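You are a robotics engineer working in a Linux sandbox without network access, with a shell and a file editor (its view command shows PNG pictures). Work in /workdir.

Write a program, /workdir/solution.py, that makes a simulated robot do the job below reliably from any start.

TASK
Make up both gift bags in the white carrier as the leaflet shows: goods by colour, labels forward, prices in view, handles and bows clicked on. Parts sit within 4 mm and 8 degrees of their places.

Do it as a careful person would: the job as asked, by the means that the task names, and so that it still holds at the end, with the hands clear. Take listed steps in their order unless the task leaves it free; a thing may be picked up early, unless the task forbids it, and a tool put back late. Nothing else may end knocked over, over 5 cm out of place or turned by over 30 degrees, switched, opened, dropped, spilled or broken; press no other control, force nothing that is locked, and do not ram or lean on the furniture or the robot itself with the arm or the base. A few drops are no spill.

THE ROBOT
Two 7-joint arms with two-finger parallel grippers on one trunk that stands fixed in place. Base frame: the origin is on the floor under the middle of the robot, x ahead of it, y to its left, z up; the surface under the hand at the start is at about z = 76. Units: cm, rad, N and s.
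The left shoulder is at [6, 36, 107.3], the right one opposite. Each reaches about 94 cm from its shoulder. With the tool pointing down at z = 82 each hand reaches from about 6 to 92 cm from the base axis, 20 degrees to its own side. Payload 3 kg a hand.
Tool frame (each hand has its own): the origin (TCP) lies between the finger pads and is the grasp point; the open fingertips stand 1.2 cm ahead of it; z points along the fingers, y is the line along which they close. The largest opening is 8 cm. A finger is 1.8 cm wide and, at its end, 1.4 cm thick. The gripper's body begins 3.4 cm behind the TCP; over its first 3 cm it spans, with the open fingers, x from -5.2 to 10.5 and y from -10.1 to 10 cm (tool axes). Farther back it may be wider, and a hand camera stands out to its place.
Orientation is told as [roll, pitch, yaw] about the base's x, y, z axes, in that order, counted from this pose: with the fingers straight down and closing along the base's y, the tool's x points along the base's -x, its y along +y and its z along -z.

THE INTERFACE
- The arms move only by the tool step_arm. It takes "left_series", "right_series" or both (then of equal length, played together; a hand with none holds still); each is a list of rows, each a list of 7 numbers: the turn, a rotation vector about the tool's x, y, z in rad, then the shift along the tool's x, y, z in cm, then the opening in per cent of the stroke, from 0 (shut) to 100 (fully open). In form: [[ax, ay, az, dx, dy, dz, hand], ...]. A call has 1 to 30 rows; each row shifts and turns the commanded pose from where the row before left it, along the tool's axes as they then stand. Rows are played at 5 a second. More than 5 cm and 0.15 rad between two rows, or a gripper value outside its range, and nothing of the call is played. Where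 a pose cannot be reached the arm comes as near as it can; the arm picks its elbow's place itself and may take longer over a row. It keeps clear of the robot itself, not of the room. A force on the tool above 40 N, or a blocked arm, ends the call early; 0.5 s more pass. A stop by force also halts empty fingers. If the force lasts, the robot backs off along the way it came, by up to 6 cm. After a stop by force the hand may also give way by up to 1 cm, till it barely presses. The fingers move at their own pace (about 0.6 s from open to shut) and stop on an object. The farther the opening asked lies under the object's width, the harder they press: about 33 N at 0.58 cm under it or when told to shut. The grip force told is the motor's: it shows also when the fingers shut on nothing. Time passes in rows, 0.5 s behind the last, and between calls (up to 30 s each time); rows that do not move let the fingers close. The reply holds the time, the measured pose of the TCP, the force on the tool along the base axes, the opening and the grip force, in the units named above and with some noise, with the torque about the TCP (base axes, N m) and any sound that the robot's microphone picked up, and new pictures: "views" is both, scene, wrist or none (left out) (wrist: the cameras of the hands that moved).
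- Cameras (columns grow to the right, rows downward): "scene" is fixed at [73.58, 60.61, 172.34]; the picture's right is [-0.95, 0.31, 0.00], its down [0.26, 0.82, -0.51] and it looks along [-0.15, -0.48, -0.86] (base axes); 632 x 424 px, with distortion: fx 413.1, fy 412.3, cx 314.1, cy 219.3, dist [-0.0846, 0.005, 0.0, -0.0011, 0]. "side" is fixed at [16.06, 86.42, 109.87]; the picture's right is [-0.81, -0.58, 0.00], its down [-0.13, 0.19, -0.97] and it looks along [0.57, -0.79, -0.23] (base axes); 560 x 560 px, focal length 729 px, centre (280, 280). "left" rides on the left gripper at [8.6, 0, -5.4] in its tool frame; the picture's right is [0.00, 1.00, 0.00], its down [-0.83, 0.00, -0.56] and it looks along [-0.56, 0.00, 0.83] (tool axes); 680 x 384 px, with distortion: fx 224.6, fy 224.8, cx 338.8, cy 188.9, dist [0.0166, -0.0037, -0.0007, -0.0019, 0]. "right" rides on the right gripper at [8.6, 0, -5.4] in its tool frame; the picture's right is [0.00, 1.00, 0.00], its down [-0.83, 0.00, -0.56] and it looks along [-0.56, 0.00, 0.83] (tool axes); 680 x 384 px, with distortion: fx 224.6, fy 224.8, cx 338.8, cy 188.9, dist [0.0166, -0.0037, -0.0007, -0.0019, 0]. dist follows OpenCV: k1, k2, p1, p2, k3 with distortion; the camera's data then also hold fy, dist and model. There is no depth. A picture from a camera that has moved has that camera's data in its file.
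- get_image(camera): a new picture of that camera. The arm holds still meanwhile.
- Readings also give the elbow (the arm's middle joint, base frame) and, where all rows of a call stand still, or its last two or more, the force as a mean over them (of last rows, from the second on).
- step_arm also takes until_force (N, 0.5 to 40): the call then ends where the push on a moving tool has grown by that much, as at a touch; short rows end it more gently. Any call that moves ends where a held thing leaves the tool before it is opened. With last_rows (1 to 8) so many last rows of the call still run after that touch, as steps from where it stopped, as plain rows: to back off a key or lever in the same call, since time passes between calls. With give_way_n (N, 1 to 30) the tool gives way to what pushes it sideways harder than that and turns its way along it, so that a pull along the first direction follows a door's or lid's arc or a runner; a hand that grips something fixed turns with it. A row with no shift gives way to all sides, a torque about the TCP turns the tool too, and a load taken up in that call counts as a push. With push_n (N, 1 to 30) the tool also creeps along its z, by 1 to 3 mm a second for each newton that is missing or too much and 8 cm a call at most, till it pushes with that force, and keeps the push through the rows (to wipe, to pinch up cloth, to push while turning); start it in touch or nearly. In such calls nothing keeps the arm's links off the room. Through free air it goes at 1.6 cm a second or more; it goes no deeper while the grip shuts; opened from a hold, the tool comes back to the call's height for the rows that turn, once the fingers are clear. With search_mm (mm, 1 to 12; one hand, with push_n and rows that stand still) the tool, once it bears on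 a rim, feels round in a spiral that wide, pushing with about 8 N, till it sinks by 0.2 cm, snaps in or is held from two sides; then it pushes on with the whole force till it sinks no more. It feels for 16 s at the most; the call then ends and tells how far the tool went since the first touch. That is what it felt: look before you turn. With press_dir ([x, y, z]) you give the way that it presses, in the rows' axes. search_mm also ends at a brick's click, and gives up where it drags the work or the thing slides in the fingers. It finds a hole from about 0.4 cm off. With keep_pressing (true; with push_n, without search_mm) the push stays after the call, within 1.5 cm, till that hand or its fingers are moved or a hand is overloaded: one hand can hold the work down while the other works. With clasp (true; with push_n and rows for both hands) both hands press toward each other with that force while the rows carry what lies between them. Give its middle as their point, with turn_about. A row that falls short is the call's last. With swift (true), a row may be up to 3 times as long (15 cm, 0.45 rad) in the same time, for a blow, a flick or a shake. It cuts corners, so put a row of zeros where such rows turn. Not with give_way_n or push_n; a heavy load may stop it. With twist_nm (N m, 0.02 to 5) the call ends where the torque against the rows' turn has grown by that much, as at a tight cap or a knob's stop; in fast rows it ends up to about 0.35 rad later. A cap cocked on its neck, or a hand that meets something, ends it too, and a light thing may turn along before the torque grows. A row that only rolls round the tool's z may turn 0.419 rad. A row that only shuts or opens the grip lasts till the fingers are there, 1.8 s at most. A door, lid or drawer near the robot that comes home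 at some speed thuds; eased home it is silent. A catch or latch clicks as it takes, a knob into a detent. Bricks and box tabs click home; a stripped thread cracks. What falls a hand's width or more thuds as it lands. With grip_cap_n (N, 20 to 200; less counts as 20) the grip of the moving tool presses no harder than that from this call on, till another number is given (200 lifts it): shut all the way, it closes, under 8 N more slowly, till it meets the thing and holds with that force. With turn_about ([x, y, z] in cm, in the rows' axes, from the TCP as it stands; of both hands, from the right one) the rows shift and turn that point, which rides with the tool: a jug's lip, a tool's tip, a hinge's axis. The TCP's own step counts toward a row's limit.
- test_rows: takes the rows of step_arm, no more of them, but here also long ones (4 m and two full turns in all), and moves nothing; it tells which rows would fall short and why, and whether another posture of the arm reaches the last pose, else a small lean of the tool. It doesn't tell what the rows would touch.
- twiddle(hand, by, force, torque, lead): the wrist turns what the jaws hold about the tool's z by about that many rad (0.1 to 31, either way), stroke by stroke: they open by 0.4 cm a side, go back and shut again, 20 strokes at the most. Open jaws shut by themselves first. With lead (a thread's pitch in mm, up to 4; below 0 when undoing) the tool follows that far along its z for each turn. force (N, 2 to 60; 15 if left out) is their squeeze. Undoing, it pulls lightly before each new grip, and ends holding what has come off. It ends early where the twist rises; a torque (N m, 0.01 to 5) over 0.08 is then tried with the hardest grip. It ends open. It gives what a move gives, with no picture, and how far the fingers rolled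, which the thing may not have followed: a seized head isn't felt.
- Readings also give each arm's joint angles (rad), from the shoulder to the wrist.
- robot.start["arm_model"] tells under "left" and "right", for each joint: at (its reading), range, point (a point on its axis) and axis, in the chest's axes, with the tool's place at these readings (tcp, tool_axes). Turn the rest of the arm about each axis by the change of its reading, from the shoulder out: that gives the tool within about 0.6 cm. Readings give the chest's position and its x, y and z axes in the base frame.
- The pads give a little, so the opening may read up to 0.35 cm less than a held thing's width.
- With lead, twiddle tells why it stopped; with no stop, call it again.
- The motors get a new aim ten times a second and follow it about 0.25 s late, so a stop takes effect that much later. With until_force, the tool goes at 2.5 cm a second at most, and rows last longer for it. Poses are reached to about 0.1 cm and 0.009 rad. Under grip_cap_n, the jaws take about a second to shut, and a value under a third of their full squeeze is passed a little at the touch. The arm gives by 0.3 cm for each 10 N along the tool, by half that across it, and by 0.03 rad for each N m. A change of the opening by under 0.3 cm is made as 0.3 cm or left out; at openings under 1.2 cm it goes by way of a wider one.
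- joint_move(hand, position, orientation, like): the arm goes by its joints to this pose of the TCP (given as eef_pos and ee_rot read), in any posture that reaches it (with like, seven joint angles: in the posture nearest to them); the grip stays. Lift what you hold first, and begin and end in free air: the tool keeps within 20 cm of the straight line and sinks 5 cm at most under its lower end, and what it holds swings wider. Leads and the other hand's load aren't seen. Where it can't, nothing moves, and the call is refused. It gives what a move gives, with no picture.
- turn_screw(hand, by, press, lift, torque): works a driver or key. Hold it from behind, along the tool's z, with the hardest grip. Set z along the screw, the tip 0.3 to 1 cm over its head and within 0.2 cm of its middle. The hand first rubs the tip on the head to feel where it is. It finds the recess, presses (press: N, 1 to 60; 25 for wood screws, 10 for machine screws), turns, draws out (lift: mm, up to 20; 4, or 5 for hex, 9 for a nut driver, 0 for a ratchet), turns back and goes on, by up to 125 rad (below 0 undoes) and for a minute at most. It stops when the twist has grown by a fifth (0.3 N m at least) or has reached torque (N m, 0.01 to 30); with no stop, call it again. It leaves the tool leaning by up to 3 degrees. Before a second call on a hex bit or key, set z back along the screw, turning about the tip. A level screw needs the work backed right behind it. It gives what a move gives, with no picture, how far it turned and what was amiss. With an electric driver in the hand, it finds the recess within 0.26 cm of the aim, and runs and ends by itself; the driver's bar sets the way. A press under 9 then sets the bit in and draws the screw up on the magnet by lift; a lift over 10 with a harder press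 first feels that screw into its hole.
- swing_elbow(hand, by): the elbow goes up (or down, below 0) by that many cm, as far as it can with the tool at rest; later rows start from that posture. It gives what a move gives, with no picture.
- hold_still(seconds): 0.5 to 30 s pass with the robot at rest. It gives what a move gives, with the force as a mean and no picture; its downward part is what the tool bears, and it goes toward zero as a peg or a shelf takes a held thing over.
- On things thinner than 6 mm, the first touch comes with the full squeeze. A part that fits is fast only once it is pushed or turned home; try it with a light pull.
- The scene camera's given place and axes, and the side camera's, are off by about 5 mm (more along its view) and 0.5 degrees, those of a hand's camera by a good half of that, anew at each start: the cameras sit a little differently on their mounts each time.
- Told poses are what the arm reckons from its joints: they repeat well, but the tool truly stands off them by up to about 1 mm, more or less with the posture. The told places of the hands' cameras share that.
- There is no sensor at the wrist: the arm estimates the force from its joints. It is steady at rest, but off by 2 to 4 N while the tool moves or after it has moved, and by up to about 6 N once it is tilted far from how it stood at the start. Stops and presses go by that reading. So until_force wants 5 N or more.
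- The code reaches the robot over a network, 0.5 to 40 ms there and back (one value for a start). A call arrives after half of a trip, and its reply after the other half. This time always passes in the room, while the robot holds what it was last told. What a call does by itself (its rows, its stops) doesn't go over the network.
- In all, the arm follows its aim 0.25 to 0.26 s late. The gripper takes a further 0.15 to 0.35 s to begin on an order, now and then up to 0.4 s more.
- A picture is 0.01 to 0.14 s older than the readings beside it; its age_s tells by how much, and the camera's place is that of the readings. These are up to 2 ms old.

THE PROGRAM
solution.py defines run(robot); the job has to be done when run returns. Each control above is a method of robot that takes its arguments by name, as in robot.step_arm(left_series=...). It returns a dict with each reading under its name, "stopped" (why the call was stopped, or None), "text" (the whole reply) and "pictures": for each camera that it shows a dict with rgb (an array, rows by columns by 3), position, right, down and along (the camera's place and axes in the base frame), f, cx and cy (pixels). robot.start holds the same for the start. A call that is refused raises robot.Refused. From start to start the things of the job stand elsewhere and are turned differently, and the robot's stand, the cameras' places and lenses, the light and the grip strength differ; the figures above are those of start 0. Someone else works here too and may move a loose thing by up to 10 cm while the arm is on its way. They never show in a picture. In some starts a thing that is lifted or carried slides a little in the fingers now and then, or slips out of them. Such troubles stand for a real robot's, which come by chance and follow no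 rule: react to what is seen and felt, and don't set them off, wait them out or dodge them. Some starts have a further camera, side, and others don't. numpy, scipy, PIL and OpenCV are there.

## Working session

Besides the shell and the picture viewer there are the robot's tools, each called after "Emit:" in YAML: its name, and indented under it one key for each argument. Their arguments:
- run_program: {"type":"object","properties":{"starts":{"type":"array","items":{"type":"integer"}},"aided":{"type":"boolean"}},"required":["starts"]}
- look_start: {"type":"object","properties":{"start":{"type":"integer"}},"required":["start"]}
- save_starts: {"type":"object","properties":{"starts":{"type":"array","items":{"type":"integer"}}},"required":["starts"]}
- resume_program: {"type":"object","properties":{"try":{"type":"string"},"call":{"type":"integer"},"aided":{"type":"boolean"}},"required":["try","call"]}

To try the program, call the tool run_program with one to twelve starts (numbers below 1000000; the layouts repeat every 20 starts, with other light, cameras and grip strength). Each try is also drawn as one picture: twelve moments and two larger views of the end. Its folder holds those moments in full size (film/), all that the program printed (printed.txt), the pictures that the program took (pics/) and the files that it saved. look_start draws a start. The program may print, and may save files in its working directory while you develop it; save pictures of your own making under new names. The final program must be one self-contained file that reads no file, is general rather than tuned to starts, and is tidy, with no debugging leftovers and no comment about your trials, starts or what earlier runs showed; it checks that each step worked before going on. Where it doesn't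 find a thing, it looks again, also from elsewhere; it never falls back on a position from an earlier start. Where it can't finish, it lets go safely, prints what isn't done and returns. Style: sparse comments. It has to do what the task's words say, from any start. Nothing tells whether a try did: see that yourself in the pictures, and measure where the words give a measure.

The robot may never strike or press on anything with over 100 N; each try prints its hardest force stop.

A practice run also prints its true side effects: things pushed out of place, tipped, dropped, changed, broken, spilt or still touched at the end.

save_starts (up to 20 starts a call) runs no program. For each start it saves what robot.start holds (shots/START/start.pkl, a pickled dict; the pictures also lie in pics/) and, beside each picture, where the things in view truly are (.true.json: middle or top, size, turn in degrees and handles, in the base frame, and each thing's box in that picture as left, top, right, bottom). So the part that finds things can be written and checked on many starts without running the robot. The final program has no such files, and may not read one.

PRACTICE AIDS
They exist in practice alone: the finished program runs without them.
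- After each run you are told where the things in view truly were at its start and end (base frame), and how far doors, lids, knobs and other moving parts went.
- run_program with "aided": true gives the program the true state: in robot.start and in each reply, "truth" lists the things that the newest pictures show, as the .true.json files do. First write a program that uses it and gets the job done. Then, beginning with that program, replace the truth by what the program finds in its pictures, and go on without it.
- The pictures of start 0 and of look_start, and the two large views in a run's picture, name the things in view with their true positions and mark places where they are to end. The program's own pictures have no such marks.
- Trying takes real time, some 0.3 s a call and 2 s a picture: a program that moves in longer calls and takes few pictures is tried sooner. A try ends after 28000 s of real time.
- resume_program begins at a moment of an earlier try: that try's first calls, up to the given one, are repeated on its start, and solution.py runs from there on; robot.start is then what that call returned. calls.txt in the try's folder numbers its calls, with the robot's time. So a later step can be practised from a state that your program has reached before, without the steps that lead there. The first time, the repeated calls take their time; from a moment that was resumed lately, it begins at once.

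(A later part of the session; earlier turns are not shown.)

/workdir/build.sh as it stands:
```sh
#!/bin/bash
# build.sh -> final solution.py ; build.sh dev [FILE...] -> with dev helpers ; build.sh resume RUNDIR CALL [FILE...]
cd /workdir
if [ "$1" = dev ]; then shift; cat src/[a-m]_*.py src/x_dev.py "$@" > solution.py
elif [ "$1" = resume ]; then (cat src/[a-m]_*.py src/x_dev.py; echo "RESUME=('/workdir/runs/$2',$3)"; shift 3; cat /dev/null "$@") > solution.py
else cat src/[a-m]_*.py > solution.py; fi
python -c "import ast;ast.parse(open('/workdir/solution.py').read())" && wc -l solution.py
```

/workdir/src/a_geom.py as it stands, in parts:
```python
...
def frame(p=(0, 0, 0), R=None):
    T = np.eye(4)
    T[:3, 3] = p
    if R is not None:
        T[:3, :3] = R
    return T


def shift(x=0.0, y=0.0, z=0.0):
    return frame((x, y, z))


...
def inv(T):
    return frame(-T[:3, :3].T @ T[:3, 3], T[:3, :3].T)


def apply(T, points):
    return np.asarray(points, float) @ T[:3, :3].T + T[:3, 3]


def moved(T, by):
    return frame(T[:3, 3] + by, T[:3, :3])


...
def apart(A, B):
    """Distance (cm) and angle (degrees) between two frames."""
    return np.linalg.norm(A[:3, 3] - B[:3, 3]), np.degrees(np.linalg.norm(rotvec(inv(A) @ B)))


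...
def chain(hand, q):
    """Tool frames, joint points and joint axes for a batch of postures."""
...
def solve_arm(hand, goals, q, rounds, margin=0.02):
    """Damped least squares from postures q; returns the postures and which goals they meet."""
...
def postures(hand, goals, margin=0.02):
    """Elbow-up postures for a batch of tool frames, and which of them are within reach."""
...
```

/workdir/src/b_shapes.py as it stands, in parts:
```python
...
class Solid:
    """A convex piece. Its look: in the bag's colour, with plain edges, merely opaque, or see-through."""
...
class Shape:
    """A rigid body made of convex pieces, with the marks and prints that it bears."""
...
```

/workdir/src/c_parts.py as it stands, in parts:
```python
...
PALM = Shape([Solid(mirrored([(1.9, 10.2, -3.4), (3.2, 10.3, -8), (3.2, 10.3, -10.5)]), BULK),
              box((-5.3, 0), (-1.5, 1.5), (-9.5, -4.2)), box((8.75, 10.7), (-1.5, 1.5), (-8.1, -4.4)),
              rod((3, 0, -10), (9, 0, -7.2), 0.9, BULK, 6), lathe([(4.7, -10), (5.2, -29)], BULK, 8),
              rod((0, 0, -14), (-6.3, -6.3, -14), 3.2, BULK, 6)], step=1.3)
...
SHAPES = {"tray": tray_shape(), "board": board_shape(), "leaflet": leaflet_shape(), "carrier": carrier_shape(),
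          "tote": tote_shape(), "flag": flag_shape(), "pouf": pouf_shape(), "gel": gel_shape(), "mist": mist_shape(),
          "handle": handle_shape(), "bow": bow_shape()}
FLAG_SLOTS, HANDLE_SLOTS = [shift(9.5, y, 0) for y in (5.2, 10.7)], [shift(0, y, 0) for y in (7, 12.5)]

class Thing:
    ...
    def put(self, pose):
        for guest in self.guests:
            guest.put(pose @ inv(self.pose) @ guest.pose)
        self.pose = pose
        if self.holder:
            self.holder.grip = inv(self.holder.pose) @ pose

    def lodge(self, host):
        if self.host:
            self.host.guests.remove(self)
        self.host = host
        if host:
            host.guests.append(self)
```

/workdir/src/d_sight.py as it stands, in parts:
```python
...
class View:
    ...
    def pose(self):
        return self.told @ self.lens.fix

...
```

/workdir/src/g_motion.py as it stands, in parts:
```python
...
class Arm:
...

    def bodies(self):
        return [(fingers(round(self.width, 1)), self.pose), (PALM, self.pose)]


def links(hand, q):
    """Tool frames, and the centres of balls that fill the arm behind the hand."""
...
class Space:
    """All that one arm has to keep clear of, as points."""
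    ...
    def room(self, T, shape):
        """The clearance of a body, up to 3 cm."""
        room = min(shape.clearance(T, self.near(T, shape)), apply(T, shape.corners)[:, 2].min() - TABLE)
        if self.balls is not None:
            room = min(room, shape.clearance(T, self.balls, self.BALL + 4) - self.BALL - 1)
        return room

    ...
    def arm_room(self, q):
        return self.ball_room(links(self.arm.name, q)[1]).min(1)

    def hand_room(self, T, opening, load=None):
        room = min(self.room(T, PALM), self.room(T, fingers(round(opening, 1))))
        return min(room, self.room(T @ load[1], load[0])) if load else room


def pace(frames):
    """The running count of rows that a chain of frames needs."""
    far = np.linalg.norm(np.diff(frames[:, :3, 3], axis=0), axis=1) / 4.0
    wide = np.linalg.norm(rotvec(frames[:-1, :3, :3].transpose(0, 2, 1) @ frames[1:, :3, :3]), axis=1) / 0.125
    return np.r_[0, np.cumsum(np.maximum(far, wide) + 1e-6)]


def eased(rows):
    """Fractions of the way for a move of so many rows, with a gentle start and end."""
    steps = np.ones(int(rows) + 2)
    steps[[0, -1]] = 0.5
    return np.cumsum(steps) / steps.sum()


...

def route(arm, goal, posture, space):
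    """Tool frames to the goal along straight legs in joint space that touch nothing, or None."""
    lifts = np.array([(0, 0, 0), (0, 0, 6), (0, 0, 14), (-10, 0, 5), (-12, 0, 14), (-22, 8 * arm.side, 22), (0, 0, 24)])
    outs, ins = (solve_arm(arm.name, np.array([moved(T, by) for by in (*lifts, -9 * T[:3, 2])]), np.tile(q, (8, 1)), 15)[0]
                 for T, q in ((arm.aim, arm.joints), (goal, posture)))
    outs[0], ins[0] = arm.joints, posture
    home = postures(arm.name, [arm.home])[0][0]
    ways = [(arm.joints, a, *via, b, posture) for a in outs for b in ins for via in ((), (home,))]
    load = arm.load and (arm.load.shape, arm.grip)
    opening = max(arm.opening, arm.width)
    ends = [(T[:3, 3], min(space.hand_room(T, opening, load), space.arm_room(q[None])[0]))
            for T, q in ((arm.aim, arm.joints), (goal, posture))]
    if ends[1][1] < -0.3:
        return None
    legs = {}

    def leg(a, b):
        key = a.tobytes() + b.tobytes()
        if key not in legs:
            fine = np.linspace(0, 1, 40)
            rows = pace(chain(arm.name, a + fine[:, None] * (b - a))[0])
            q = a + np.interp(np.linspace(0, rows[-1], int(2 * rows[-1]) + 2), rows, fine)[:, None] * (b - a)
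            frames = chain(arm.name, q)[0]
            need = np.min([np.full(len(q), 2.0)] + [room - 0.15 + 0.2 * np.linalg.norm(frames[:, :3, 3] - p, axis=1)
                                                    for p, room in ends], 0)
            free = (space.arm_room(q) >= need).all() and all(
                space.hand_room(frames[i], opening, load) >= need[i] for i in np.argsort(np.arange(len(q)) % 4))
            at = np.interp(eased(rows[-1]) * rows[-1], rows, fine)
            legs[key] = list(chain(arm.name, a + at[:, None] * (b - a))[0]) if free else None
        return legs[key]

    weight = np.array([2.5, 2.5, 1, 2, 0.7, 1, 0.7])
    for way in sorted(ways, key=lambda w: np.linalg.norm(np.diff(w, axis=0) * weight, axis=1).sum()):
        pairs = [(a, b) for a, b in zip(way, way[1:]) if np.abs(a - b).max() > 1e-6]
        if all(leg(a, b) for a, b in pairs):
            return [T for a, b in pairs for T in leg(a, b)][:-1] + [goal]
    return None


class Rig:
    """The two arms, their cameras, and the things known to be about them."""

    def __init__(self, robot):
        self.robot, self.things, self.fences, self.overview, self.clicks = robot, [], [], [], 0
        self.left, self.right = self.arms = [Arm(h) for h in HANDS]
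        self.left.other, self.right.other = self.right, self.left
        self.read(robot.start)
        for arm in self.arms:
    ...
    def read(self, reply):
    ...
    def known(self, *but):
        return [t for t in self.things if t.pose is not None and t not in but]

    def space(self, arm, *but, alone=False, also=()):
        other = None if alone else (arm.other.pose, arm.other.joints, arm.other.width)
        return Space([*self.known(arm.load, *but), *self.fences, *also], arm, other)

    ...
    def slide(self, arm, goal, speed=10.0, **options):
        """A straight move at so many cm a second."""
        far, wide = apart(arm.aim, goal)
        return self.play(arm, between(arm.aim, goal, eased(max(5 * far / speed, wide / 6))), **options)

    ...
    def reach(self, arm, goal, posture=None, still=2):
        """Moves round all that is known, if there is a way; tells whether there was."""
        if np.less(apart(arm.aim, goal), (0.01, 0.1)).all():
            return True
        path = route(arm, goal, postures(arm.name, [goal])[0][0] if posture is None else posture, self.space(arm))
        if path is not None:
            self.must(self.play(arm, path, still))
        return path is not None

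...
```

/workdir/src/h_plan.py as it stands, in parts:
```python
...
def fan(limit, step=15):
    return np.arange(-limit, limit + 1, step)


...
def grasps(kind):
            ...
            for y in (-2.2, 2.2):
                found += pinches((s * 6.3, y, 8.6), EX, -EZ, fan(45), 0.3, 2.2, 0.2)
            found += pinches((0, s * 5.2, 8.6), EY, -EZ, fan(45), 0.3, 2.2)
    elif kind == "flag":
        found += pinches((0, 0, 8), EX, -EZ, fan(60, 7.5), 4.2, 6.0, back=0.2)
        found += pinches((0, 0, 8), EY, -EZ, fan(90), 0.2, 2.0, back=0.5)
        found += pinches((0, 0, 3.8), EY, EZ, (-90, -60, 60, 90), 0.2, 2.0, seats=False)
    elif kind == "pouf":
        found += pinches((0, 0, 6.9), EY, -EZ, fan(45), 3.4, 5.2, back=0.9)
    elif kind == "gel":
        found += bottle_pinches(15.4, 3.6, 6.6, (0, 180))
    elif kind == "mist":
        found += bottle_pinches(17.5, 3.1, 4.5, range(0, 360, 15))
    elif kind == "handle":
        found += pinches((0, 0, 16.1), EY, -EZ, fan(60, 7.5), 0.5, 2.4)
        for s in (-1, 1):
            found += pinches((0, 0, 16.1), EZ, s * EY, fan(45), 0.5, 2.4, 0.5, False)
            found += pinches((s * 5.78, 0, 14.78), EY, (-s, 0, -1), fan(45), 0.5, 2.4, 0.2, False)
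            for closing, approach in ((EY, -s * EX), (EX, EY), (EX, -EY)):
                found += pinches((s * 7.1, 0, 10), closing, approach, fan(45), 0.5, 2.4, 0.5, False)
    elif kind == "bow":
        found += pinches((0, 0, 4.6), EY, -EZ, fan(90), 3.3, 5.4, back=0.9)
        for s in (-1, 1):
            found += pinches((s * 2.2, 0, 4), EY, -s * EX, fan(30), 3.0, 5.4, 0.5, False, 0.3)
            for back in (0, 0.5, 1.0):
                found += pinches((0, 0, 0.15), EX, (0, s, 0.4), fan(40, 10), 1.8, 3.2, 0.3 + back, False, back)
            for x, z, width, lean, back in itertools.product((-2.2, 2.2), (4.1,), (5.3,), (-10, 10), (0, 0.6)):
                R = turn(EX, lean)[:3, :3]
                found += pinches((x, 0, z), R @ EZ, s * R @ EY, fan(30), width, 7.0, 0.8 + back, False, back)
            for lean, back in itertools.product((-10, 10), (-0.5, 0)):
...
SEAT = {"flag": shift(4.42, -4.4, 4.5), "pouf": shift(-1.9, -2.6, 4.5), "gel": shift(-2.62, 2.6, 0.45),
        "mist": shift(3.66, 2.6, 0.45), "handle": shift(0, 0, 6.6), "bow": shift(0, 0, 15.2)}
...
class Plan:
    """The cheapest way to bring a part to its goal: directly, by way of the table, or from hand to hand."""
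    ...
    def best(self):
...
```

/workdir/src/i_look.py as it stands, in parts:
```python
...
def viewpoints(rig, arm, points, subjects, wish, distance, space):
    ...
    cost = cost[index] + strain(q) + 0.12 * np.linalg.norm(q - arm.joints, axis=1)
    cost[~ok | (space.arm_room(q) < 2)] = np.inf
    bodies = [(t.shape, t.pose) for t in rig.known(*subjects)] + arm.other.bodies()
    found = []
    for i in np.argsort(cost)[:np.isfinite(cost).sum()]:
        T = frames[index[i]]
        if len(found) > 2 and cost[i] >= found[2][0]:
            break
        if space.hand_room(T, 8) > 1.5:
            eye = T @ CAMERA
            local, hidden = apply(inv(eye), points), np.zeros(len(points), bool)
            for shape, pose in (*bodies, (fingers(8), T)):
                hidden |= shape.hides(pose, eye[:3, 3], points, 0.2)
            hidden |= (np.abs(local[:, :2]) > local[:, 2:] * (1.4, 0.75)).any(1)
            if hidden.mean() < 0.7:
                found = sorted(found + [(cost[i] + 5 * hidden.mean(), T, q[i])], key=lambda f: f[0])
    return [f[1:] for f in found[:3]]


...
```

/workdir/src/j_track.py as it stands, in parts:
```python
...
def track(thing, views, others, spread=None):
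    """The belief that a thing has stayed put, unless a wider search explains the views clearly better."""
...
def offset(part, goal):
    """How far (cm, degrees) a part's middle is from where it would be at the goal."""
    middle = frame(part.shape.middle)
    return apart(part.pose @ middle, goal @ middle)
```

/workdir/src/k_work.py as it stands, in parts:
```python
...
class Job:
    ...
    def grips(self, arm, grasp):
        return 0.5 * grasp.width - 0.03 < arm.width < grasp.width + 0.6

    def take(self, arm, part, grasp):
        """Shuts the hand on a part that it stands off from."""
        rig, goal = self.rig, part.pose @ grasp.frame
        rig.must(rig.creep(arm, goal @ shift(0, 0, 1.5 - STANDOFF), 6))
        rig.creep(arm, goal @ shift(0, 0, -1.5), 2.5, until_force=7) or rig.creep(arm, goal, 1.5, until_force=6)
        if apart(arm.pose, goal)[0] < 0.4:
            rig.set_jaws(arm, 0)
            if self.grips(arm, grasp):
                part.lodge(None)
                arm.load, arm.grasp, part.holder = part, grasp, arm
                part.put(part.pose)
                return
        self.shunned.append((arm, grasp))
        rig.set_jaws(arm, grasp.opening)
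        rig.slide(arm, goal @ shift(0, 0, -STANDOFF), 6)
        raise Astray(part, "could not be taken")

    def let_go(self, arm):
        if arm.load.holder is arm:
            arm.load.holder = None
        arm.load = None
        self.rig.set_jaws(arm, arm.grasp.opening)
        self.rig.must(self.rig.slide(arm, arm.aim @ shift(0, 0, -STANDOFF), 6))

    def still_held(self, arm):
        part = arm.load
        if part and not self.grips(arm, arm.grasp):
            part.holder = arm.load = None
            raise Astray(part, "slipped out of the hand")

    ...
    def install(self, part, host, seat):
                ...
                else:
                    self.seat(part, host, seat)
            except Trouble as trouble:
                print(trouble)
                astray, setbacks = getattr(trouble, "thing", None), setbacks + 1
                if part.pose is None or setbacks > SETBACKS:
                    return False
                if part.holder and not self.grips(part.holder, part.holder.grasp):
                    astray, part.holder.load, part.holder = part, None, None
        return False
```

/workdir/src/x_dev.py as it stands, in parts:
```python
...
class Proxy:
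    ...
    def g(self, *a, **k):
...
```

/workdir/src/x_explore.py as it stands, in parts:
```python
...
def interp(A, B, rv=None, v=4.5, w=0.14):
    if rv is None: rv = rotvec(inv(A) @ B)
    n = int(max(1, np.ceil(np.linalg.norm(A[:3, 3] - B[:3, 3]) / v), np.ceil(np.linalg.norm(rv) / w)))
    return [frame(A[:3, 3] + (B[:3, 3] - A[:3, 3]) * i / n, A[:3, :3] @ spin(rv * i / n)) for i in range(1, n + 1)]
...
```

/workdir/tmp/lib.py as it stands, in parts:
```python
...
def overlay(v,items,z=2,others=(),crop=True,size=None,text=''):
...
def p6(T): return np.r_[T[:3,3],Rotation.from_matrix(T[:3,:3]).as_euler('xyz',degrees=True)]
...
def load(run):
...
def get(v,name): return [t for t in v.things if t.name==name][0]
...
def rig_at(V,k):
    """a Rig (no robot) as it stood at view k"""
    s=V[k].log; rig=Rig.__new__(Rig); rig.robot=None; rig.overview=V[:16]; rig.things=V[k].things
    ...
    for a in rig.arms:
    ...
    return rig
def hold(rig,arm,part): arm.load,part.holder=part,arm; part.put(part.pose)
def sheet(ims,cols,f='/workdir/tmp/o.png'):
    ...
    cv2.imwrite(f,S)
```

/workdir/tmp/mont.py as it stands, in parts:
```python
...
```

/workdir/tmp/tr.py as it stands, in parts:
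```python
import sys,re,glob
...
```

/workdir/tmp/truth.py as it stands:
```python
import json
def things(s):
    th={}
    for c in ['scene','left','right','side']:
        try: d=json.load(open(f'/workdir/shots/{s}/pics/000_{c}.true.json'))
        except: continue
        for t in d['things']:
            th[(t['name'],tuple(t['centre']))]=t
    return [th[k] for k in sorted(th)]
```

```bash
cd /workdir && export OMP_NUM_THREADS=1 && python tmp/vw.py 14 22 'purple bow@48' 330 3 43 44 45 46 47 48 && cp tmp/o.png tmp/a.png && python tmp/vw.py 14 22 'purple bow' 330 3 49 50 51 && python -c "
import cv2,numpy as np; cv2.imwrite('/workdir/tmp/o.png',np.vstack([cv2.imread('/workdir/tmp/a.png'),cv2.imread('/workdir/tmp/o.png')]))"
```

```text
(no output)
```

View /workdir/tmp/o.png

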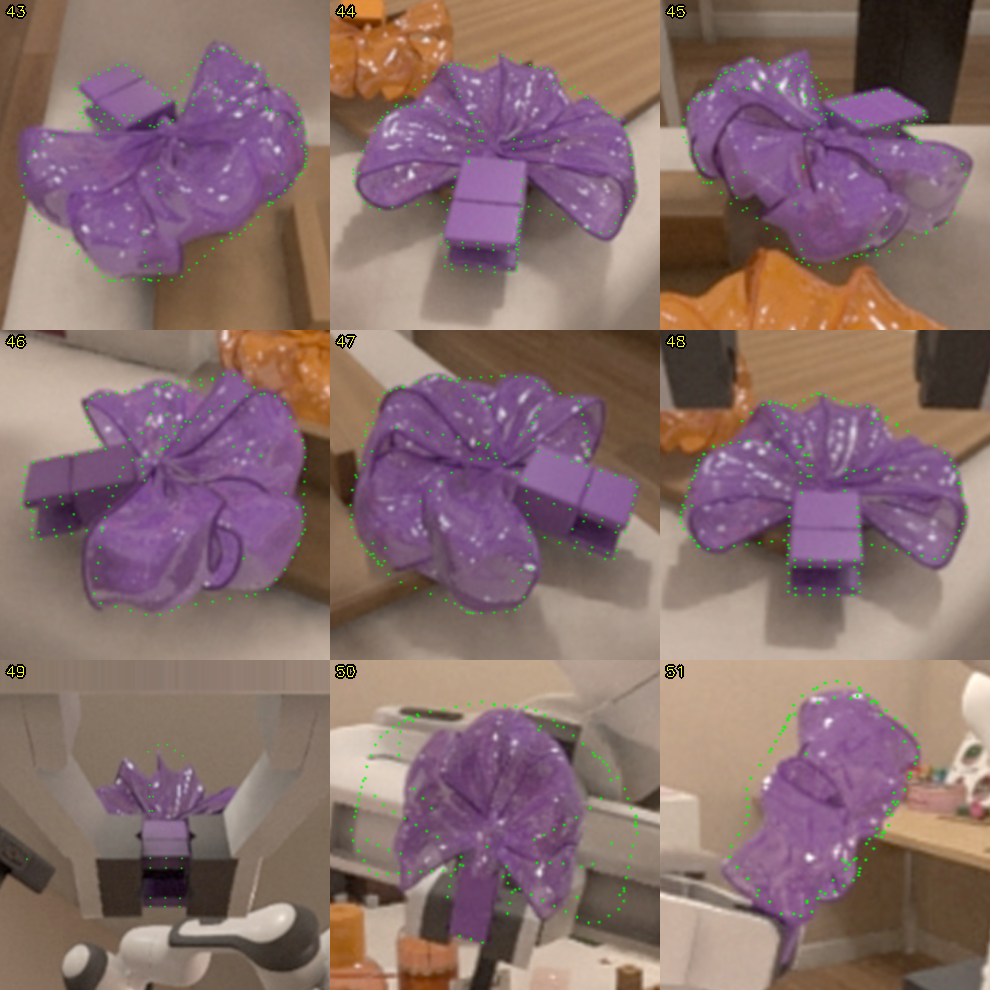

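```bash
cd /workdir
python - <<'E'
def sub(f,a,b):
    s=open(f).read(); assert a in s,(f,a); open(f,'w').write(s.replace(a,b,1))
sub('/workdir/src/c_parts.py','''    def lodge(self, host):''','''    def squash(self, ratio):
        """Soft things give along the line on which the fingers close, and spring back."""
        self.shape = SHAPES[self.kind]
        if self.kind in SOFT and ratio < 0.97:
            squeeze = inv(self.holder.grip) @ np.diag([1, ratio, 1, 1]) @ self.holder.grip
            self.shape = Shape([Solid(apply(squeeze, s.corners), s.look) for s in self.shape.solids], step=0.5)

    def lodge(self, host):''')
sub('/workdir/src/c_parts.py','FLAG_SLOTS, HANDLE_SLOTS =','SOFT = ("pouf", "bow")\nFLAG_SLOTS, HANDLE_SLOTS =')
sub('/workdir/src/j_track.py','''    middle = frame(part.shape.middle)
    return''','''    middle = frame(SHAPES[part.kind].middle)
    return''')
f='/workdir/src/k_work.py'
sub(f,'''                part.put(part.pose)
                return
''','''                part.put(part.pose)
                part.squash(arm.width / grasp.width)
                return
''')
sub(f,'''    def let_go(self, arm):
        if arm.load.holder is arm:
            arm.load.holder = None
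        arm.load = None
''','''    def let_go(self, arm):
        arm.disown()
''')
sub(f,'''            part.holder = arm.load = None
''','''            arm.disown()
''')
sub(f,'''                    astray, part.holder.load, part.holder = part, None, None
''','''                    astray = part
                    part.holder.disown()
''')
sub(f,'return 0.5 * grasp.width - 0.03 < arm.width < grasp.width + 0.6','return 0.45 * grasp.width - 0.03 < arm.width < grasp.width + 0.6')
sub('/workdir/src/g_motion.py','''    def bodies(self):''','''    def disown(self):
        if self.load.holder is self:
            self.load.squash(1)
            self.load.holder = None
        self.load = None

    def bodies(self):''')
sub('/workdir/src/h_plan.py','fan(45), 3.4, 5.2, back=0.9)','fan(45), 4.05, 5.4, back=0.9)')
sub('/workdir/src/h_plan.py','fan(90), 3.3, 5.4, back=0.9)','fan(90), 3.8, 5.4, back=0.9)')
E
cat > tmp/d3.py <<'E'
exec(open('/workdir/tmp/lib.py').read())
V=load('/workdir/runs/014_start22'); rig=rig_at(V,51); p=get(V[51],'purple bow'); hold(rig,rig.right,p); ims=[]
for r in (.55,.61,.67,.75):
    t=time.time(); p.squash(r); t=time.time()-t; b=track(p,V[49:52],rig.known(p)); print(r,t,b.score,b.support,p6(inv(p.pose)@b.pose))
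    if r==.61: ims+=[overlay(v,[(p.shape,b.pose)],3,size=330) for v in V[49:52]]
V=load('/workdir/runs/010_start22')
for ks,n in (((33,34,35),'orange pouf'),((49,50,51),'purple pouf')):
  rig=rig_at(V,ks[-1]); p=get(V[ks[-1]],n); hold(rig,rig.left,p)
  for r in (.8,.85,.9,.95,1):
    p.squash(r); b=track(p,[V[k] for k in ks],rig.known(p)); print(r,b.score,b.support,p6(inv(p.pose)@b.pose))
sheet(ims,3)
E
export OMP_NUM_THREADS=1; python tmp/d3.py; ./build.sh resume 014_start22 362
```

```text
0.55 0.03422975540161133 0.4970391453973601 126.24794293092947 [-0.07 -0.01 -0.03  0.76  0.58 -2.3 ]
0.61 0.03509926795959473 0.5371364903484824 132.67271311607516 [-0.09  0.03  0.01  3.09  0.84 -1.91]
0.67 0.03822779655456543 0.5464356887164383 136.06248649039316 [-0.1   0.03 -0.12  0.74  0.44 -0.81]
0.75 0.03405618667602539 0.43426192997022356 110.73679214240701 [-0.07  0.09 -0.16  3.97  0.87 -0.58]
0.8 0.6041800574979725 106.33569011964317 [ 0.04 -0.32 -0.07 -2.98  0.43  6.46]
0.85 0.5919224294391239 102.99450272240756 [ 0.03 -0.25 -0.07 -2.01  0.25  5.13]
0.9 0.6450028870036617 107.7154821296115 [-0.1   0.13 -0.23  1.91  1.1   7.34]
0.95 0.6383459451016965 108.5188106672884 [-0.08 -0.14 -0.04 -1.48  0.85  3.17]
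1 0.6287969981246601 110.66827166994017 [-0.14 -0.14 -0.05 -1.78  1.29  0.32]
0.8 0.6346056627796501 119.94047026535387 [ 0.44 -0.29  0.07 -0.97 -2.87  4.33]
0.85 0.70652335572539 130.00029745347177 [ 0.32 -0.16  0.08 -0.58 -2.23  4.01]
0.9 0.7246011102180546 133.32660428012204 [ 0.35 -0.23  0.07 -1.17 -2.28  1.96]
0.95 0.7903571078089148 140.68356518998684 [ 0.17 -0.14  0.05 -0.36 -0.6   0.55]
1 0.8131463440556294 146.36634193001328 [ 0.07 -0.07  0.05 -0.18 -0.3   0.37]
2023 solution.py
```

View /workdir/tmp/o.png

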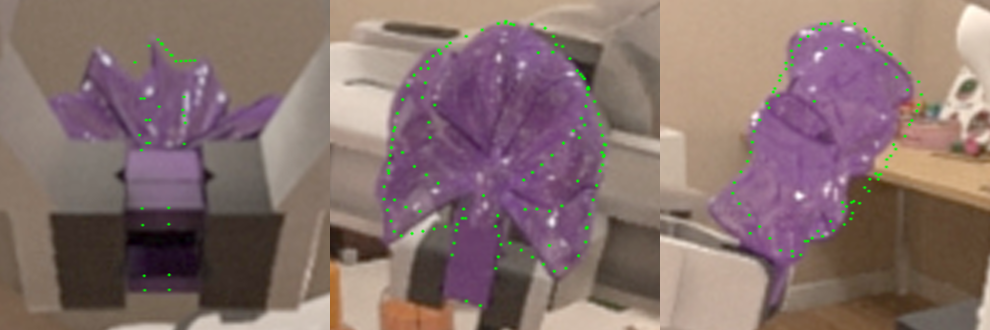

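```bash
cd /workdir && python - <<'E'
def sub(f,a,b):
    s=open(f).read(); assert a in s,(f,a); open(f,'w').write(s.replace(a,b,1))
sub('/workdir/src/c_parts.py','SOFT = ("pouf", "bow")\n','')
sub('/workdir/src/c_parts.py','if self.kind in SOFT and ratio < 0.97:','if self.kind == "bow" and ratio < 0.97:')
sub('/workdir/src/c_parts.py','Soft things give along the line on which the fingers close, and spring back.','A bow gives along the line on which the fingers close, and springs back.')
sub('/workdir/src/h_plan.py','fan(45), 4.05, 5.4, back=0.9)','fan(45), 3.7, 5.4, back=0.9)')
E
./build.sh resume 014_start22 362
```

```text
2022 solution.py
```

Emit:
resume_program:
  try: "014_start22"
  call: 362
  aided: true

```text
start 22: the program ran to its end; ended at 779 s after 23 calls; force stops 0; side effects: violet bow is still touched; picture: runs/015_start22/film.png
truly, at the start (base frame, cm): white bag carrier middle [79.0, 4.0, 77.2], turned -90.0 degrees; purple gift tote middle [80.6, 44.7, 81.5], turned -86.0 degrees; violet shower gel middle [68.2, -35.2, 85.3], turned -2.0 degrees; violet body mist middle [75.0, -29.4, 86.5], turned -90.0 degrees; purple rose pouf middle [65.3, 20.6, 80.6], turned -160.0 degrees; price flag middle [79.9, 28.9, 81.5], turned -86.0 degrees; orange gift tote middle [66.9, 43.8, 81.5], turned -86.0 degrees; citrus shower gel middle [75.0, -37.9, 85.3], turned -90.0 degrees; citrus body mist middle [80.5, -22.1, 86.5], turned -8.0 degrees; orange rose pouf middle [72.9, 29.2, 81.4], turned -86.0 degrees; price flag middle [85.4, 29.2, 81.5], turned -86.0 degrees; purple tote handle middle [84.8, -28.5, 85.0], turned -90.0 degrees; purple clip bow middle [63.4, -16.6, 78.1], turned 36.0 degrees; orange tote handle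 middle [90.3, -28.5, 85.0], turned -90.0 degrees; orange clip bow middle [72.5, -17.7, 78.8], turned -128.0 degrees; water glass middle [65.0, -58.3, 81.3], turned -90.0 degrees
truly, at the end (base frame, cm): white bag carrier middle [79.0, 4.0, 77.2], turned -90.0 degrees; purple gift tote middle [79.0, 12.7, 81.7], turned -90.0 degrees; violet shower gel middle [81.5, 15.3, 85.9], turned -89.0 degrees; violet body mist middle [81.6, 8.9, 87.1], turned -90.0 degrees; purple rose pouf middle [76.4, 14.7, 86.1], turned -91.0 degrees; price flag middle [74.9, -9.2, 86.2], turned -90.0 degrees; orange gift tote middle [79.1, -4.8, 81.7], turned -90.0 degrees; citrus shower gel middle [81.8, -2.1, 85.9], turned -90.0 degrees; citrus body mist middle [81.7, -8.5, 87.1], turned -90.0 degrees; orange rose pouf middle [76.0, -2.8, 86.1], turned -95.0 degrees; price flag middle [74.4, 8.3, 86.2], turned -90.0 degrees; purple tote handle middle [79.0, 12.7, 91.8], turned -90.0 degrees; purple clip bow middle [57.6, 0.2, 103.6], turned -129.0 degrees; orange tote handle middle [79.1, -4.8, 91.9], turned -90.0 degrees; orange clip bow middle [72.4, -17.6, 78.8], turned -128.0 degrees; gift bag leaflet middle [94.2, 25.0, 90.8], turned -90.0 degrees
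no free way for the left hand
no free way for the right hand
no free way for the right hand
real 366s calls 385
```

```bash
cd /workdir && python tmp/tr.py 15 22 'inspect' -v | cut -c1-190 | grep -v " view " | tail -28
cat > tmp/d4.py <<'E'
exec(open('/workdir/tmp/lib.py').read())
V=load('/workdir/runs/015_start22'); k=len(V)-1; rig=rig_at(V,k); p=get(V[k],'purple bow'); hold(rig,rig.right,p); p.squash(.61)
rig.right.grasp=[g for g in grasps('bow') if g.width==1.8][0]
st=Plan(rig,p,get(V[k],'purple handle').pose@SEAT['bow']).best(); print(st.cost,p6(st.taken.frame),p6(st.pose),p6(p.pose))
a=rig.left; sp=rig.space(a); G=p.pose@st.taken.frame@shift(0,0,-6); q=postures('left',[G])[0][0]
print('goal',sp.hand_room(G,5.4),sp.room(G,PALM),sp.arm_room(q[None]),'now',sp.hand_room(a.pose,8),sp.arm_room(a.joints[None]),q,a.joints)
print(links('right',rig.right.joints[None])[1][0].round(0).tolist(),links('left',q[None])[1][0].round(0).tolist())
E
export OMP_NUM_THREADS=1; python tmp/d4.py
```

```text
  #367 727.7 r 30 [64.81 -16.03 94.9 ] F [-1.4 -0.5 1.3] w 7.96 
  #368 731.1 r 14 [65.16 -16.83 84.44] F [1. -1.2 0.7] w 7.96 
  #370 737.6 r 29 [62.59 -17.58 84.48] F [0.6 0.5 -0.1] w 7.96 
  #372 744.5 r 30 [54.39 -15.24 89.18] F [-0.2 -0.2 2.5] w 7.96 
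  #373 746.5 r 7 [64.47 -15.59 84.44] F [-0.3 1.5 2.3] w 7.96 
    find purple bow True s0.54 [61.29 -13.77 77.71|82.8 2.2 38.1] err [0.05 0.11 0.05] yaw 1.1 t82.9/80
PURPLE BOW INSTALL
checkpoint 374
 purple bow fetch right pass c4.9 w1.8 [0.00 0.49 0.05|0.0 78.2 -90.0]
  #375 756.3 r 30 [58.2 -13.6 85.55] F [-1.2 -1.3 0.2] w 3.2 
  #376 760.7 r 19 [60.32 -12.02 84.18] F [-0.2 0.2 3.5] w 3.2 
    fit [21] purple bow s0.70/0.71 n109 d [-0.12 -0.16 0.15|0.7 -1.6 -0.0] err [0.06 -0.1 -0.09] yaw -0.5 t83.5/80 
  #378 761.9 r 3 [60.67 -12.7 82.38] F [-1.6 0.9 2.2] w 3.2 
  #379 763.9 r 7 {uf7} [61.14 -13.5 79.54] F [-0.8 0.9 4.8] w 3.2 
  #380 765.8 r 7 {uf6} [61.36 -13.92 78.11] F [-0.3 -0.9 1.7] w 3.2 
  #381 767.2 r 2 [61.37 -13.92 78.1 ] F [-1.3 0.3 2.2] w 1.12 
  #382 768.8 r 5 [61.39 -13.89 81.08] F [0.6 -1.9 -0.5] w 1.12 
 purple bow hand_over right pass c3.4 w1.8 [-0.03 0.48 0.06|0.0 78.4 -90.1]
  #383 776.2 r 30 [56.22 -19.53 107.55] F [0.1 -1. -1.6] w 1.12 
  #384 779.3 r 13 [59.25 -0.27 100.81] F [1. -2.4 -2.2] w 1.12 
    fit [22] purple bow s0.61/0.53 n22 d [0.00 -0.06 -0.01|2.2 1.1 -0.3] err [-0.17 0.06 0.13] yaw 0.6 t27.4/24 
   !! hand_over Trouble no free way for the left hand
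 purple bow hand_over right pass c3.4 w1.8 [0.03 0.40 0.05|4.5 76.2 -85.5]
   !! hand_over Trouble no free way for the right hand
 purple bow hand_over right pass c3.4 w1.8 [0.03 0.40 0.05|4.5 76.2 -85.5]
   !! hand_over Trouble no free way for the right hand
 = purple bow [12.96 -19.94 1.73|23.2 14.8 -38.3] real 366s

3.4340349050061794 [ -0.23   0.     5.47 180.    15.   180.  ] [  58.92   -0.09  100.38   21.23   13.55 -128.44] [  58.93    0.02  100.58   21.4    13.24 -128.47]
goal 3.0 3.0 [25.17] now -0.1589155018859083 [18.61] [ 0.57 -0.04  0.02  2.13  0.12  0.7  -1.82] [-0.1   0.65  0.55  1.49  0.24  0.75 -1.16]
[[69.0, -21.0, 99.0], [69.0, -20.0, 105.0], [69.0, -19.0, 111.0], [63.0, -26.0, 101.0], [63.0, -25.0, 106.0], [62.0, -24.0, 110.0], [57.0, -30.0, 103.0], [56.0, -30.0, 106.0], [56.0, -29.0, 110.0], [50.0, -34.0, 107.0], [44.0, -39.0, 108.0], [38.0, -44.0, 109.0], [72.0, -17.0, 105.0]] [[40.0, 6.0, 128.0], [43.0, 11.0, 128.0], [46.0, 16.0, 127.0], [34.0, 11.0, 130.0], [37.0, 15.0, 130.0], [39.0, 20.0, 129.0], [29.0, 17.0, 133.0], [30.0, 20.0, 132.0], [32.0, 23.0, 132.0], [24.0, 24.0, 135.0], [18.0, 28.0, 137.0], [12.0, 32.0, 139.0], [47.0, 9.0, 129.0]]
```

```bash
cd /workdir && python tmp/tr.py 15 22 'inspect' -v | cut -c1-190 | head -4; python tmp/tr.py 14 22 '#34[5-9]' '#36[4]' -v | cut -c1-150 | grep " l "; cat >> tmp/d4.py <<'E'
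print(p6(a.pose))
for t in rig.known()+rig.fences:
    s=Space([t],a); r=s.hand_room(a.pose,8)
    if r<2.5: print(t.name,r,s.room(a.pose,PALM))
E
export OMP_NUM_THREADS=1; python tmp/d4.py | tail -5
```

```text
 purple bow inspect
checkpoint 362
  #363 715.5 r 16 [63.75 -16.48 84.56] F [0.3 -0.9 1.5] w 7.96 
  #364 view 16 r
  #345 679.1 l 13 [39.79 43.84 112.1 ] F [-0.4 0.2 -0.4] w 2.36 
  #348 688.6 l 18 [68.29 1.78 100.07] F [0.8 2.4 1.1] w 7.99 
  #350 692.8 l 17 [76.65 6.09 103.09] F [0.7 -0.4 2. ] w 7.99 
  #363 714.6 l 18 [39.92 44. 112.26] F [-1. -0.2 -0.4] w 7.99 
3.4340349050061794 [ -0.23   0.     5.47 180.    15.   180.  ] [  58.92   -0.09  100.38   21.23   13.55 -128.44] [  58.93    0.02  100.58   21.4    13.24 -128.47]
goal 3.0 3.0 [25.17] now -0.1589155018859083 [18.61] [ 0.57 -0.04  0.02  2.13  0.12  0.7  -1.82] [-0.1   0.65  0.55  1.49  0.24  0.75 -1.16]
[[69.0, -21.0, 99.0], [69.0, -20.0, 105.0], [69.0, -19.0, 111.0], [63.0, -26.0, 101.0], [63.0, -25.0, 106.0], [62.0, -24.0, 110.0], [57.0, -30.0, 103.0], [56.0, -30.0, 106.0], [56.0, -29.0, 110.0], [50.0, -34.0, 107.0], [44.0, -39.0, 108.0], [38.0, -44.0, 109.0], [72.0, -17.0, 105.0]] [[40.0, 6.0, 128.0], [43.0, 11.0, 128.0], [46.0, 16.0, 127.0], [34.0, 11.0, 130.0], [37.0, 15.0, 130.0], [39.0, 20.0, 129.0], [29.0, 17.0, 133.0], [30.0, 20.0, 132.0], [32.0, 23.0, 132.0], [24.0, 24.0, 135.0], [18.0, 28.0, 137.0], [12.0, 32.0, 139.0], [47.0, 9.0, 129.0]]
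[ 76.75   6.11 102.28 179.89  33.69 105.11]
purple handle 1.5799137400927168 2.5758818414978153
```

```bash
cd /workdir && python - <<'E'
def sub(f,a,b):
    s=open(f).read(); assert a in s,(f,a); open(f,'w').write(s.replace(a,b,1))
f='/workdir/src/g_motion.py'; s=open(f).read()
i=s.index('def route(arm'); j=s.index('class Rig:')
s=s[:i]+'''def route(arm, goal, posture, space):
    """Tool frames to the goal along straight legs in joint space that touch nothing, or None."""
    load, opening = arm.load and (arm.load.shape, arm.grip), max(arm.opening, arm.width)
    ends = [(T[:3, 3], min(space.hand_room(T, opening, load), space.arm_room(q[None])[0]))
            for T, q in ((arm.aim, arm.joints), (goal, posture))]
    if ends[1][1] < -0.3:
        return None
    home, legs = postures(arm.name, [arm.home])[0][0], {}

    def leg(a, b, margin):
        key = a.tobytes() + b.tobytes(), margin
        if key not in legs:
            fine = np.linspace(0, 1, 40)
            rows = pace(chain(arm.name, a + fine[:, None] * (b - a))[0])
            q = a + np.interp(np.linspace(0, rows[-1], int(2 * rows[-1]) + 3), rows, fine)[:, None] * (b - a)
            frames = chain(arm.name, q)[0]
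            need = np.min([np.full(len(q), margin)] + [min(room, margin / 2) - 0.15 + margin / 10 * np.linalg.norm(frames[:, :3, 3] - p, axis=1)
                                                       for p, room in ends], 0)
            free = (space.arm_room(q) >= need).all() and all(
                space.hand_room(frames[i], opening, load) >= need[i] for i in np.argsort(np.arange(len(q)) % 4))
            at = np.interp(eased(rows[-1] * 2 / margin) * rows[-1], rows, fine)
            legs[key] = list(chain(arm.name, a + at[:, None] * (b - a))[0]) if free else None
        return legs[key]

    def escapes(T, q, lifts):
        frames = np.array([moved(T, by) for by in (*lifts, -9 * T[:3, 2], -5 * T[:3, 2])])
        return [q, *solve_arm(arm.name, frames, np.tile(q, (len(frames), 1)), 15)[0]]

    usual = [(0, 0, 6), (0, 0, 14), (-10, 0, 5), (-12, 0, 14), (-22, 8 * arm.side, 22), (0, 0, 24)]
    wider = usual + list(itertools.product((-12, -5, 0), (-8, 0, 8), (3, 10)))
    weight = np.array([2.5, 2.5, 1, 2, 0.7, 1, 0.7])
    for lifts, margin in ((usual, 2.0), (wider, 1.2)):
        ways = [(arm.joints, a, *via, b, posture) for a in escapes(arm.aim, arm.joints, lifts)
                for b in escapes(goal, posture, lifts) for via in ((), (home,))]
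        for way in sorted(ways, key=lambda w: np.linalg.norm(np.diff(w, axis=0) * weight, axis=1).sum()):
            pairs = [(a, b) for a, b in zip(way, way[1:]) if np.abs(a - b).max() > 1e-6]
            if all(leg(a, b, margin) for a, b in pairs[:1] + pairs[:0:-1]):
                return [T for a, b in pairs for T in leg(a, b, margin)][:-1] + [goal]
    return None


'''+s[j:]
s=s.replace('''        path = route(arm, goal, postures(arm.name, [goal])[0][0] if posture is None else posture, self.space(arm))
''','''        if np.less(apart(arm.aim, goal), (0.6, 3)).all():
            return not self.slide(arm, goal, 3)
        path = route(arm, goal, postures(arm.name, [goal])[0][0] if posture is None else posture, self.space(arm))
''')
open(f,'w').write(s)
sub('/workdir/src/i_look.py','''        if space.hand_room(T, 8) > 1.5:
''','''        room = space.hand_room(T, 8)
        if room > 1.7:
''')
sub('/workdir/src/i_look.py','cost[i] + 5 * hidden.mean(), T','cost[i] + 5 * hidden.mean() + 3 - room, T')
E
cat >> tmp/d4.py <<'E'
rig=rig_at(V,17); a=rig.left; t=time.time(); r=route(a,a.home,postures('left',[a.home])[0][0],rig.space(a)); print(r and len(r),time.time()-t)
E
export OMP_NUM_THREADS=1; python tmp/d4.py | tail -1; ./build.sh resume 014_start22 362
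```

```text
15 0.03176522254943848
2027 solution.py
```

Emit:
resume_program:
  try: "014_start22"
  call: 362
  aided: true

```text
start 22: the program ran to its end; ended at 920 s after 79 calls; force stops 0; side effects: none; picture: runs/016_start22/film.png
truly, at the start (base frame, cm): white bag carrier middle [79.0, 4.0, 77.2], turned -90.0 degrees; purple gift tote middle [80.6, 44.7, 81.5], turned -86.0 degrees; violet shower gel middle [68.2, -35.2, 85.3], turned -2.0 degrees; violet body mist middle [75.0, -29.4, 86.5], turned -90.0 degrees; purple rose pouf middle [65.3, 20.6, 80.6], turned -160.0 degrees; price flag middle [79.9, 28.9, 81.5], turned -86.0 degrees; orange gift tote middle [66.9, 43.8, 81.5], turned -86.0 degrees; citrus shower gel middle [75.0, -37.9, 85.3], turned -90.0 degrees; citrus body mist middle [80.5, -22.1, 86.5], turned -8.0 degrees; orange rose pouf middle [72.9, 29.2, 81.4], turned -86.0 degrees; price flag middle [85.4, 29.2, 81.5], turned -86.0 degrees; purple tote handle middle [84.8, -28.5, 85.0], turned -90.0 degrees; purple clip bow middle [63.4, -16.6, 78.1], turned 36.0 degrees; orange tote handle middle [90.3, -28.5, 85.0], turned -90.0 degrees; orange clip bow middle [72.5, -17.7, 78.8], turned -128.0 degrees; water glass middle [65.0, -58.3, 81.3], turned -90.0 degrees
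truly, at the end (base frame, cm): white bag carrier middle [79.0, 4.0, 77.2], turned -90.0 degrees; purple gift tote middle [79.0, 12.7, 81.7], turned -89.0 degrees; violet shower gel middle [81.4, 15.3, 85.9], turned -88.0 degrees; violet body mist middle [81.7, 9.0, 87.1], turned -89.0 degrees; purple rose pouf middle [76.4, 14.7, 86.1], turned -90.0 degrees; price flag middle [74.9, -9.2, 86.2], turned -90.0 degrees; orange gift tote middle [79.1, -4.8, 81.7], turned -90.0 degrees; citrus shower gel middle [81.8, -2.1, 85.9], turned -90.0 degrees; citrus body mist middle [81.7, -8.5, 87.1], turned -90.0 degrees; orange rose pouf middle [76.0, -2.8, 86.1], turned -95.0 degrees; price flag middle [74.4, 8.2, 86.2], turned -89.0 degrees; purple tote handle middle [79.0, 12.7, 91.8], turned -90.0 degrees; purple clip bow middle [78.9, 12.7, 102.2], turned -87.0 degrees; orange tote handle middle [79.1, -4.8, 91.9], turned -90.0 degrees; orange clip bow middle [72.4, -17.6, 78.8], turned -128.0 degrees; water glass middle [65.0, -58.3, 81.3], turned -90.0 degrees
no way was found to handle the orange bow
real 307s calls 441
```

```bash
cd /workdir; python tmp/tr.py 16 22 'hand_over' -v | cut -c1-170 | grep -v " view " | head -48
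```

```text
 purple bow hand_over right pass c3.4 w1.8 [-0.04 0.49 0.08|-0.4 78.3 -90.1]
  #383 772.8 r 30 [56.33 0.78 91.88] F [-0.8 0.1 -3.1] w 1.1 
  #384 776.4 r 15 [59.33 -0.25 100.76] F [-0.8 -2.1 -1.8] w 1.1 
  #386 780.4 l 16 [51.45 3.68 108.27] F [0.9 2.4 0.8] w 7.99 
  #388 786.0 l 24 [61.73 7.38 111.2 ] F [-2.4 -0.9 3.2] w 7.99 
    fit [22, 23, 24] purple bow s0.55/0.54 n137 d [-0.06 0.09 -0.10|-0.4 1.0 -1.3] err [-0.01 0.08 -0.01] yaw -1.5 t25.2/22 
  #390 790.1 l 17 [55.54 1.8 110.32] F [0.4 1.5 1.6] w 5.4 
    fit [25, 26] purple bow s0.49/0.45/0.23/0.08 n15 d [0.05 0.10 -0.05|-0.7 -0.2 1.1] err [0.03 -0.01 -0.04] yaw -0.5 t24.5/22 
  #393 791.8 l 2 [55.97 1.39 109.74] F [0.1 1.6 1. ] w 5.4 
  #394 793.7 l 7 {uf7} [56.68 0.65 106.9 ] F [0.2 2.5 0.9] w 5.4 
  #395 795.5 l 6 {uf6} [57.13 0.35 105.49] F [-0.4 1.5 1.3] w 5.4 
  #396 797.3 l 2 [57.12 0.43 105.49] F [-0.5 3. 0.4] w 3.1 
  #397 799.2 r 2 [59.28 -0.25 100.78] F [0.1 -0.6 -0.6] w 3.19 
  #398 801.2 r 7 [63.76 -4.16 101.79] F [-1.1 0.2 -2.1] w 3.19 
 purple bow seat
  #399 806.8 r 25 [39.81 -43.76 112.3 ] F [-2. 0.1 -0.2] w 3.19 
  #400 810.0 l 10 [78.95 13.24 106.16] F [-0.3 -0.3 0.8] w 3.22 
  #402 814.7 r 20 [77.23 6.11 106.97] F [-1.8 0.3 2.2] w 7.99 
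  #404 821.5 r 30 [60.8 -30.24 107.49] F [0.5 -0.8 0.8] w 7.99 
  #405 826.3 r 21 [69.21 15.66 96.41] F [-0.4 1.5 0.2] w 7.99 
    fit [27, 28, 29] purple bow s0.39/0.49/0.53/0.53 n203 d [0.26 -0.39 0.06|-5.3 2.5 -12.1] err [-0.13 0.02 0.13] yaw -2.2 t5.4/7 
    fit [27, 28, 29] purple handle s0.79/0.79/0.79 n490 d [-0.04 -0.03 -0.02|-0.1 0.5 -0.2] err [-0.01 0.14 -0.05] yaw -0.4 t0.1/0 
 purple bow seat
  #407 834.2 r 30 [40.48 -43.62 112.14] F [1.9 -0.8 1.6] w 7.99 
  #408 834.9 r 1 [39.9 -43.71 112.28] F [1.1 1.2 1.3] w 7.99 
  #409 837.1 l 7 [79.05 13.54 106.11] F [0. 0.6 -0.4] w 3.24 
  #411 841.7 r 19 [78.95 0.02 107.78] F [0.1 -1. -0.5] w 7.99 
  #413 848.6 r 30 [65.65 -32.51 108.26] F [-1.1 -1.6 0.8] w 7.99 
  #414 852.3 r 16 [68.79 12.9 96.44] F [0. 0.3 -1.2] w 7.99 
    fit [30, 31, 32] purple bow s0.54/0.55/0.54 n204 d [0.05 0.03 0.01|0.8 0.8 -0.7] err [-0.03 0.01 0.08] yaw -2.8 t1.0/3 
    fit [30, 31, 32] purple handle s0.71/0.72/0.71 n439 d [0.01 -0.03 -0.01|-0.2 -0.1 0.0] err [-0.04 0.13 -0.06] yaw -0.4 t0.4/0 
  #416 853.7 l 2 [78.88 13.57 106.83] F [0.1 1.2 0.6] w 3.24 
  #417 854.6 l 2 {uf6} [78.89 13.61 106.5 ] F [0.5 1.1 0.4] w 3.24 
  #418 856.2 l 5 {uf6} [78.98 13.52 105.51] F [1. 1.7 0.9] w 3.24 
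  #419 858.4 l 7 {uf6} [78.96 13.64 104.87] F [0.2 0.9 1.8] w 3.24 TOUCH r7
  #420 860.6 l 11 {uf13} [78.93 13.58 104.77] F [-1.1 1.2 2.3] w 3.24 TOUCH r8
  #421 864.2 l 15 {uf21} [78.9 13.62 104.15] F [-2.7 2.1 20.6] w 3.24 heard: snap
  #422 866.4 l 2 [78.87 13.62 104.16] F [1.3 0.9 0.8] w 5.44 
  #423 868.3 l 7 [78.04 15.53 108.35] F [0.5 0. 0.8] w 5.44 
    fit [33, 34] purple bow s0.53/0.54/0.53 n138 d [0.01 -0.06 -0.11|-0.4 0.7 2.1] err [-0.02 0.12 0.04] yaw -1.5 t1.0/0 
    fit [33, 34] purple handle s0.74/0.69/0.74 n322 d [-0.07 0.05 -0.04|-0.1 -0.2 0.8] err [-0.04 0.17 -0.09] yaw 0.4 t0.2/0 
 = purple bow [0.04 -0.05 0.03|0.9 0.7 1.1] real 251s
 orange bow inspect
checkpoint 425
  #426 872.2 l 14 [40. 43.82 111.25] F [-1.7 -0.1 -0.9] w 5.44 
  #427 879.1 r 30 [69.43 -18.31 89.74] F [-0.3 1.5 0.1] w 7.99 
  #428 880.7 r 5 [71.09 -17.88 84.99] F [-0.8 -0.7 1.5] w 7.99 
  #430 887.8 r 30 [68.27 -17.57 87.23] F [-1.8 0.2 0.5] w 7.99 
```

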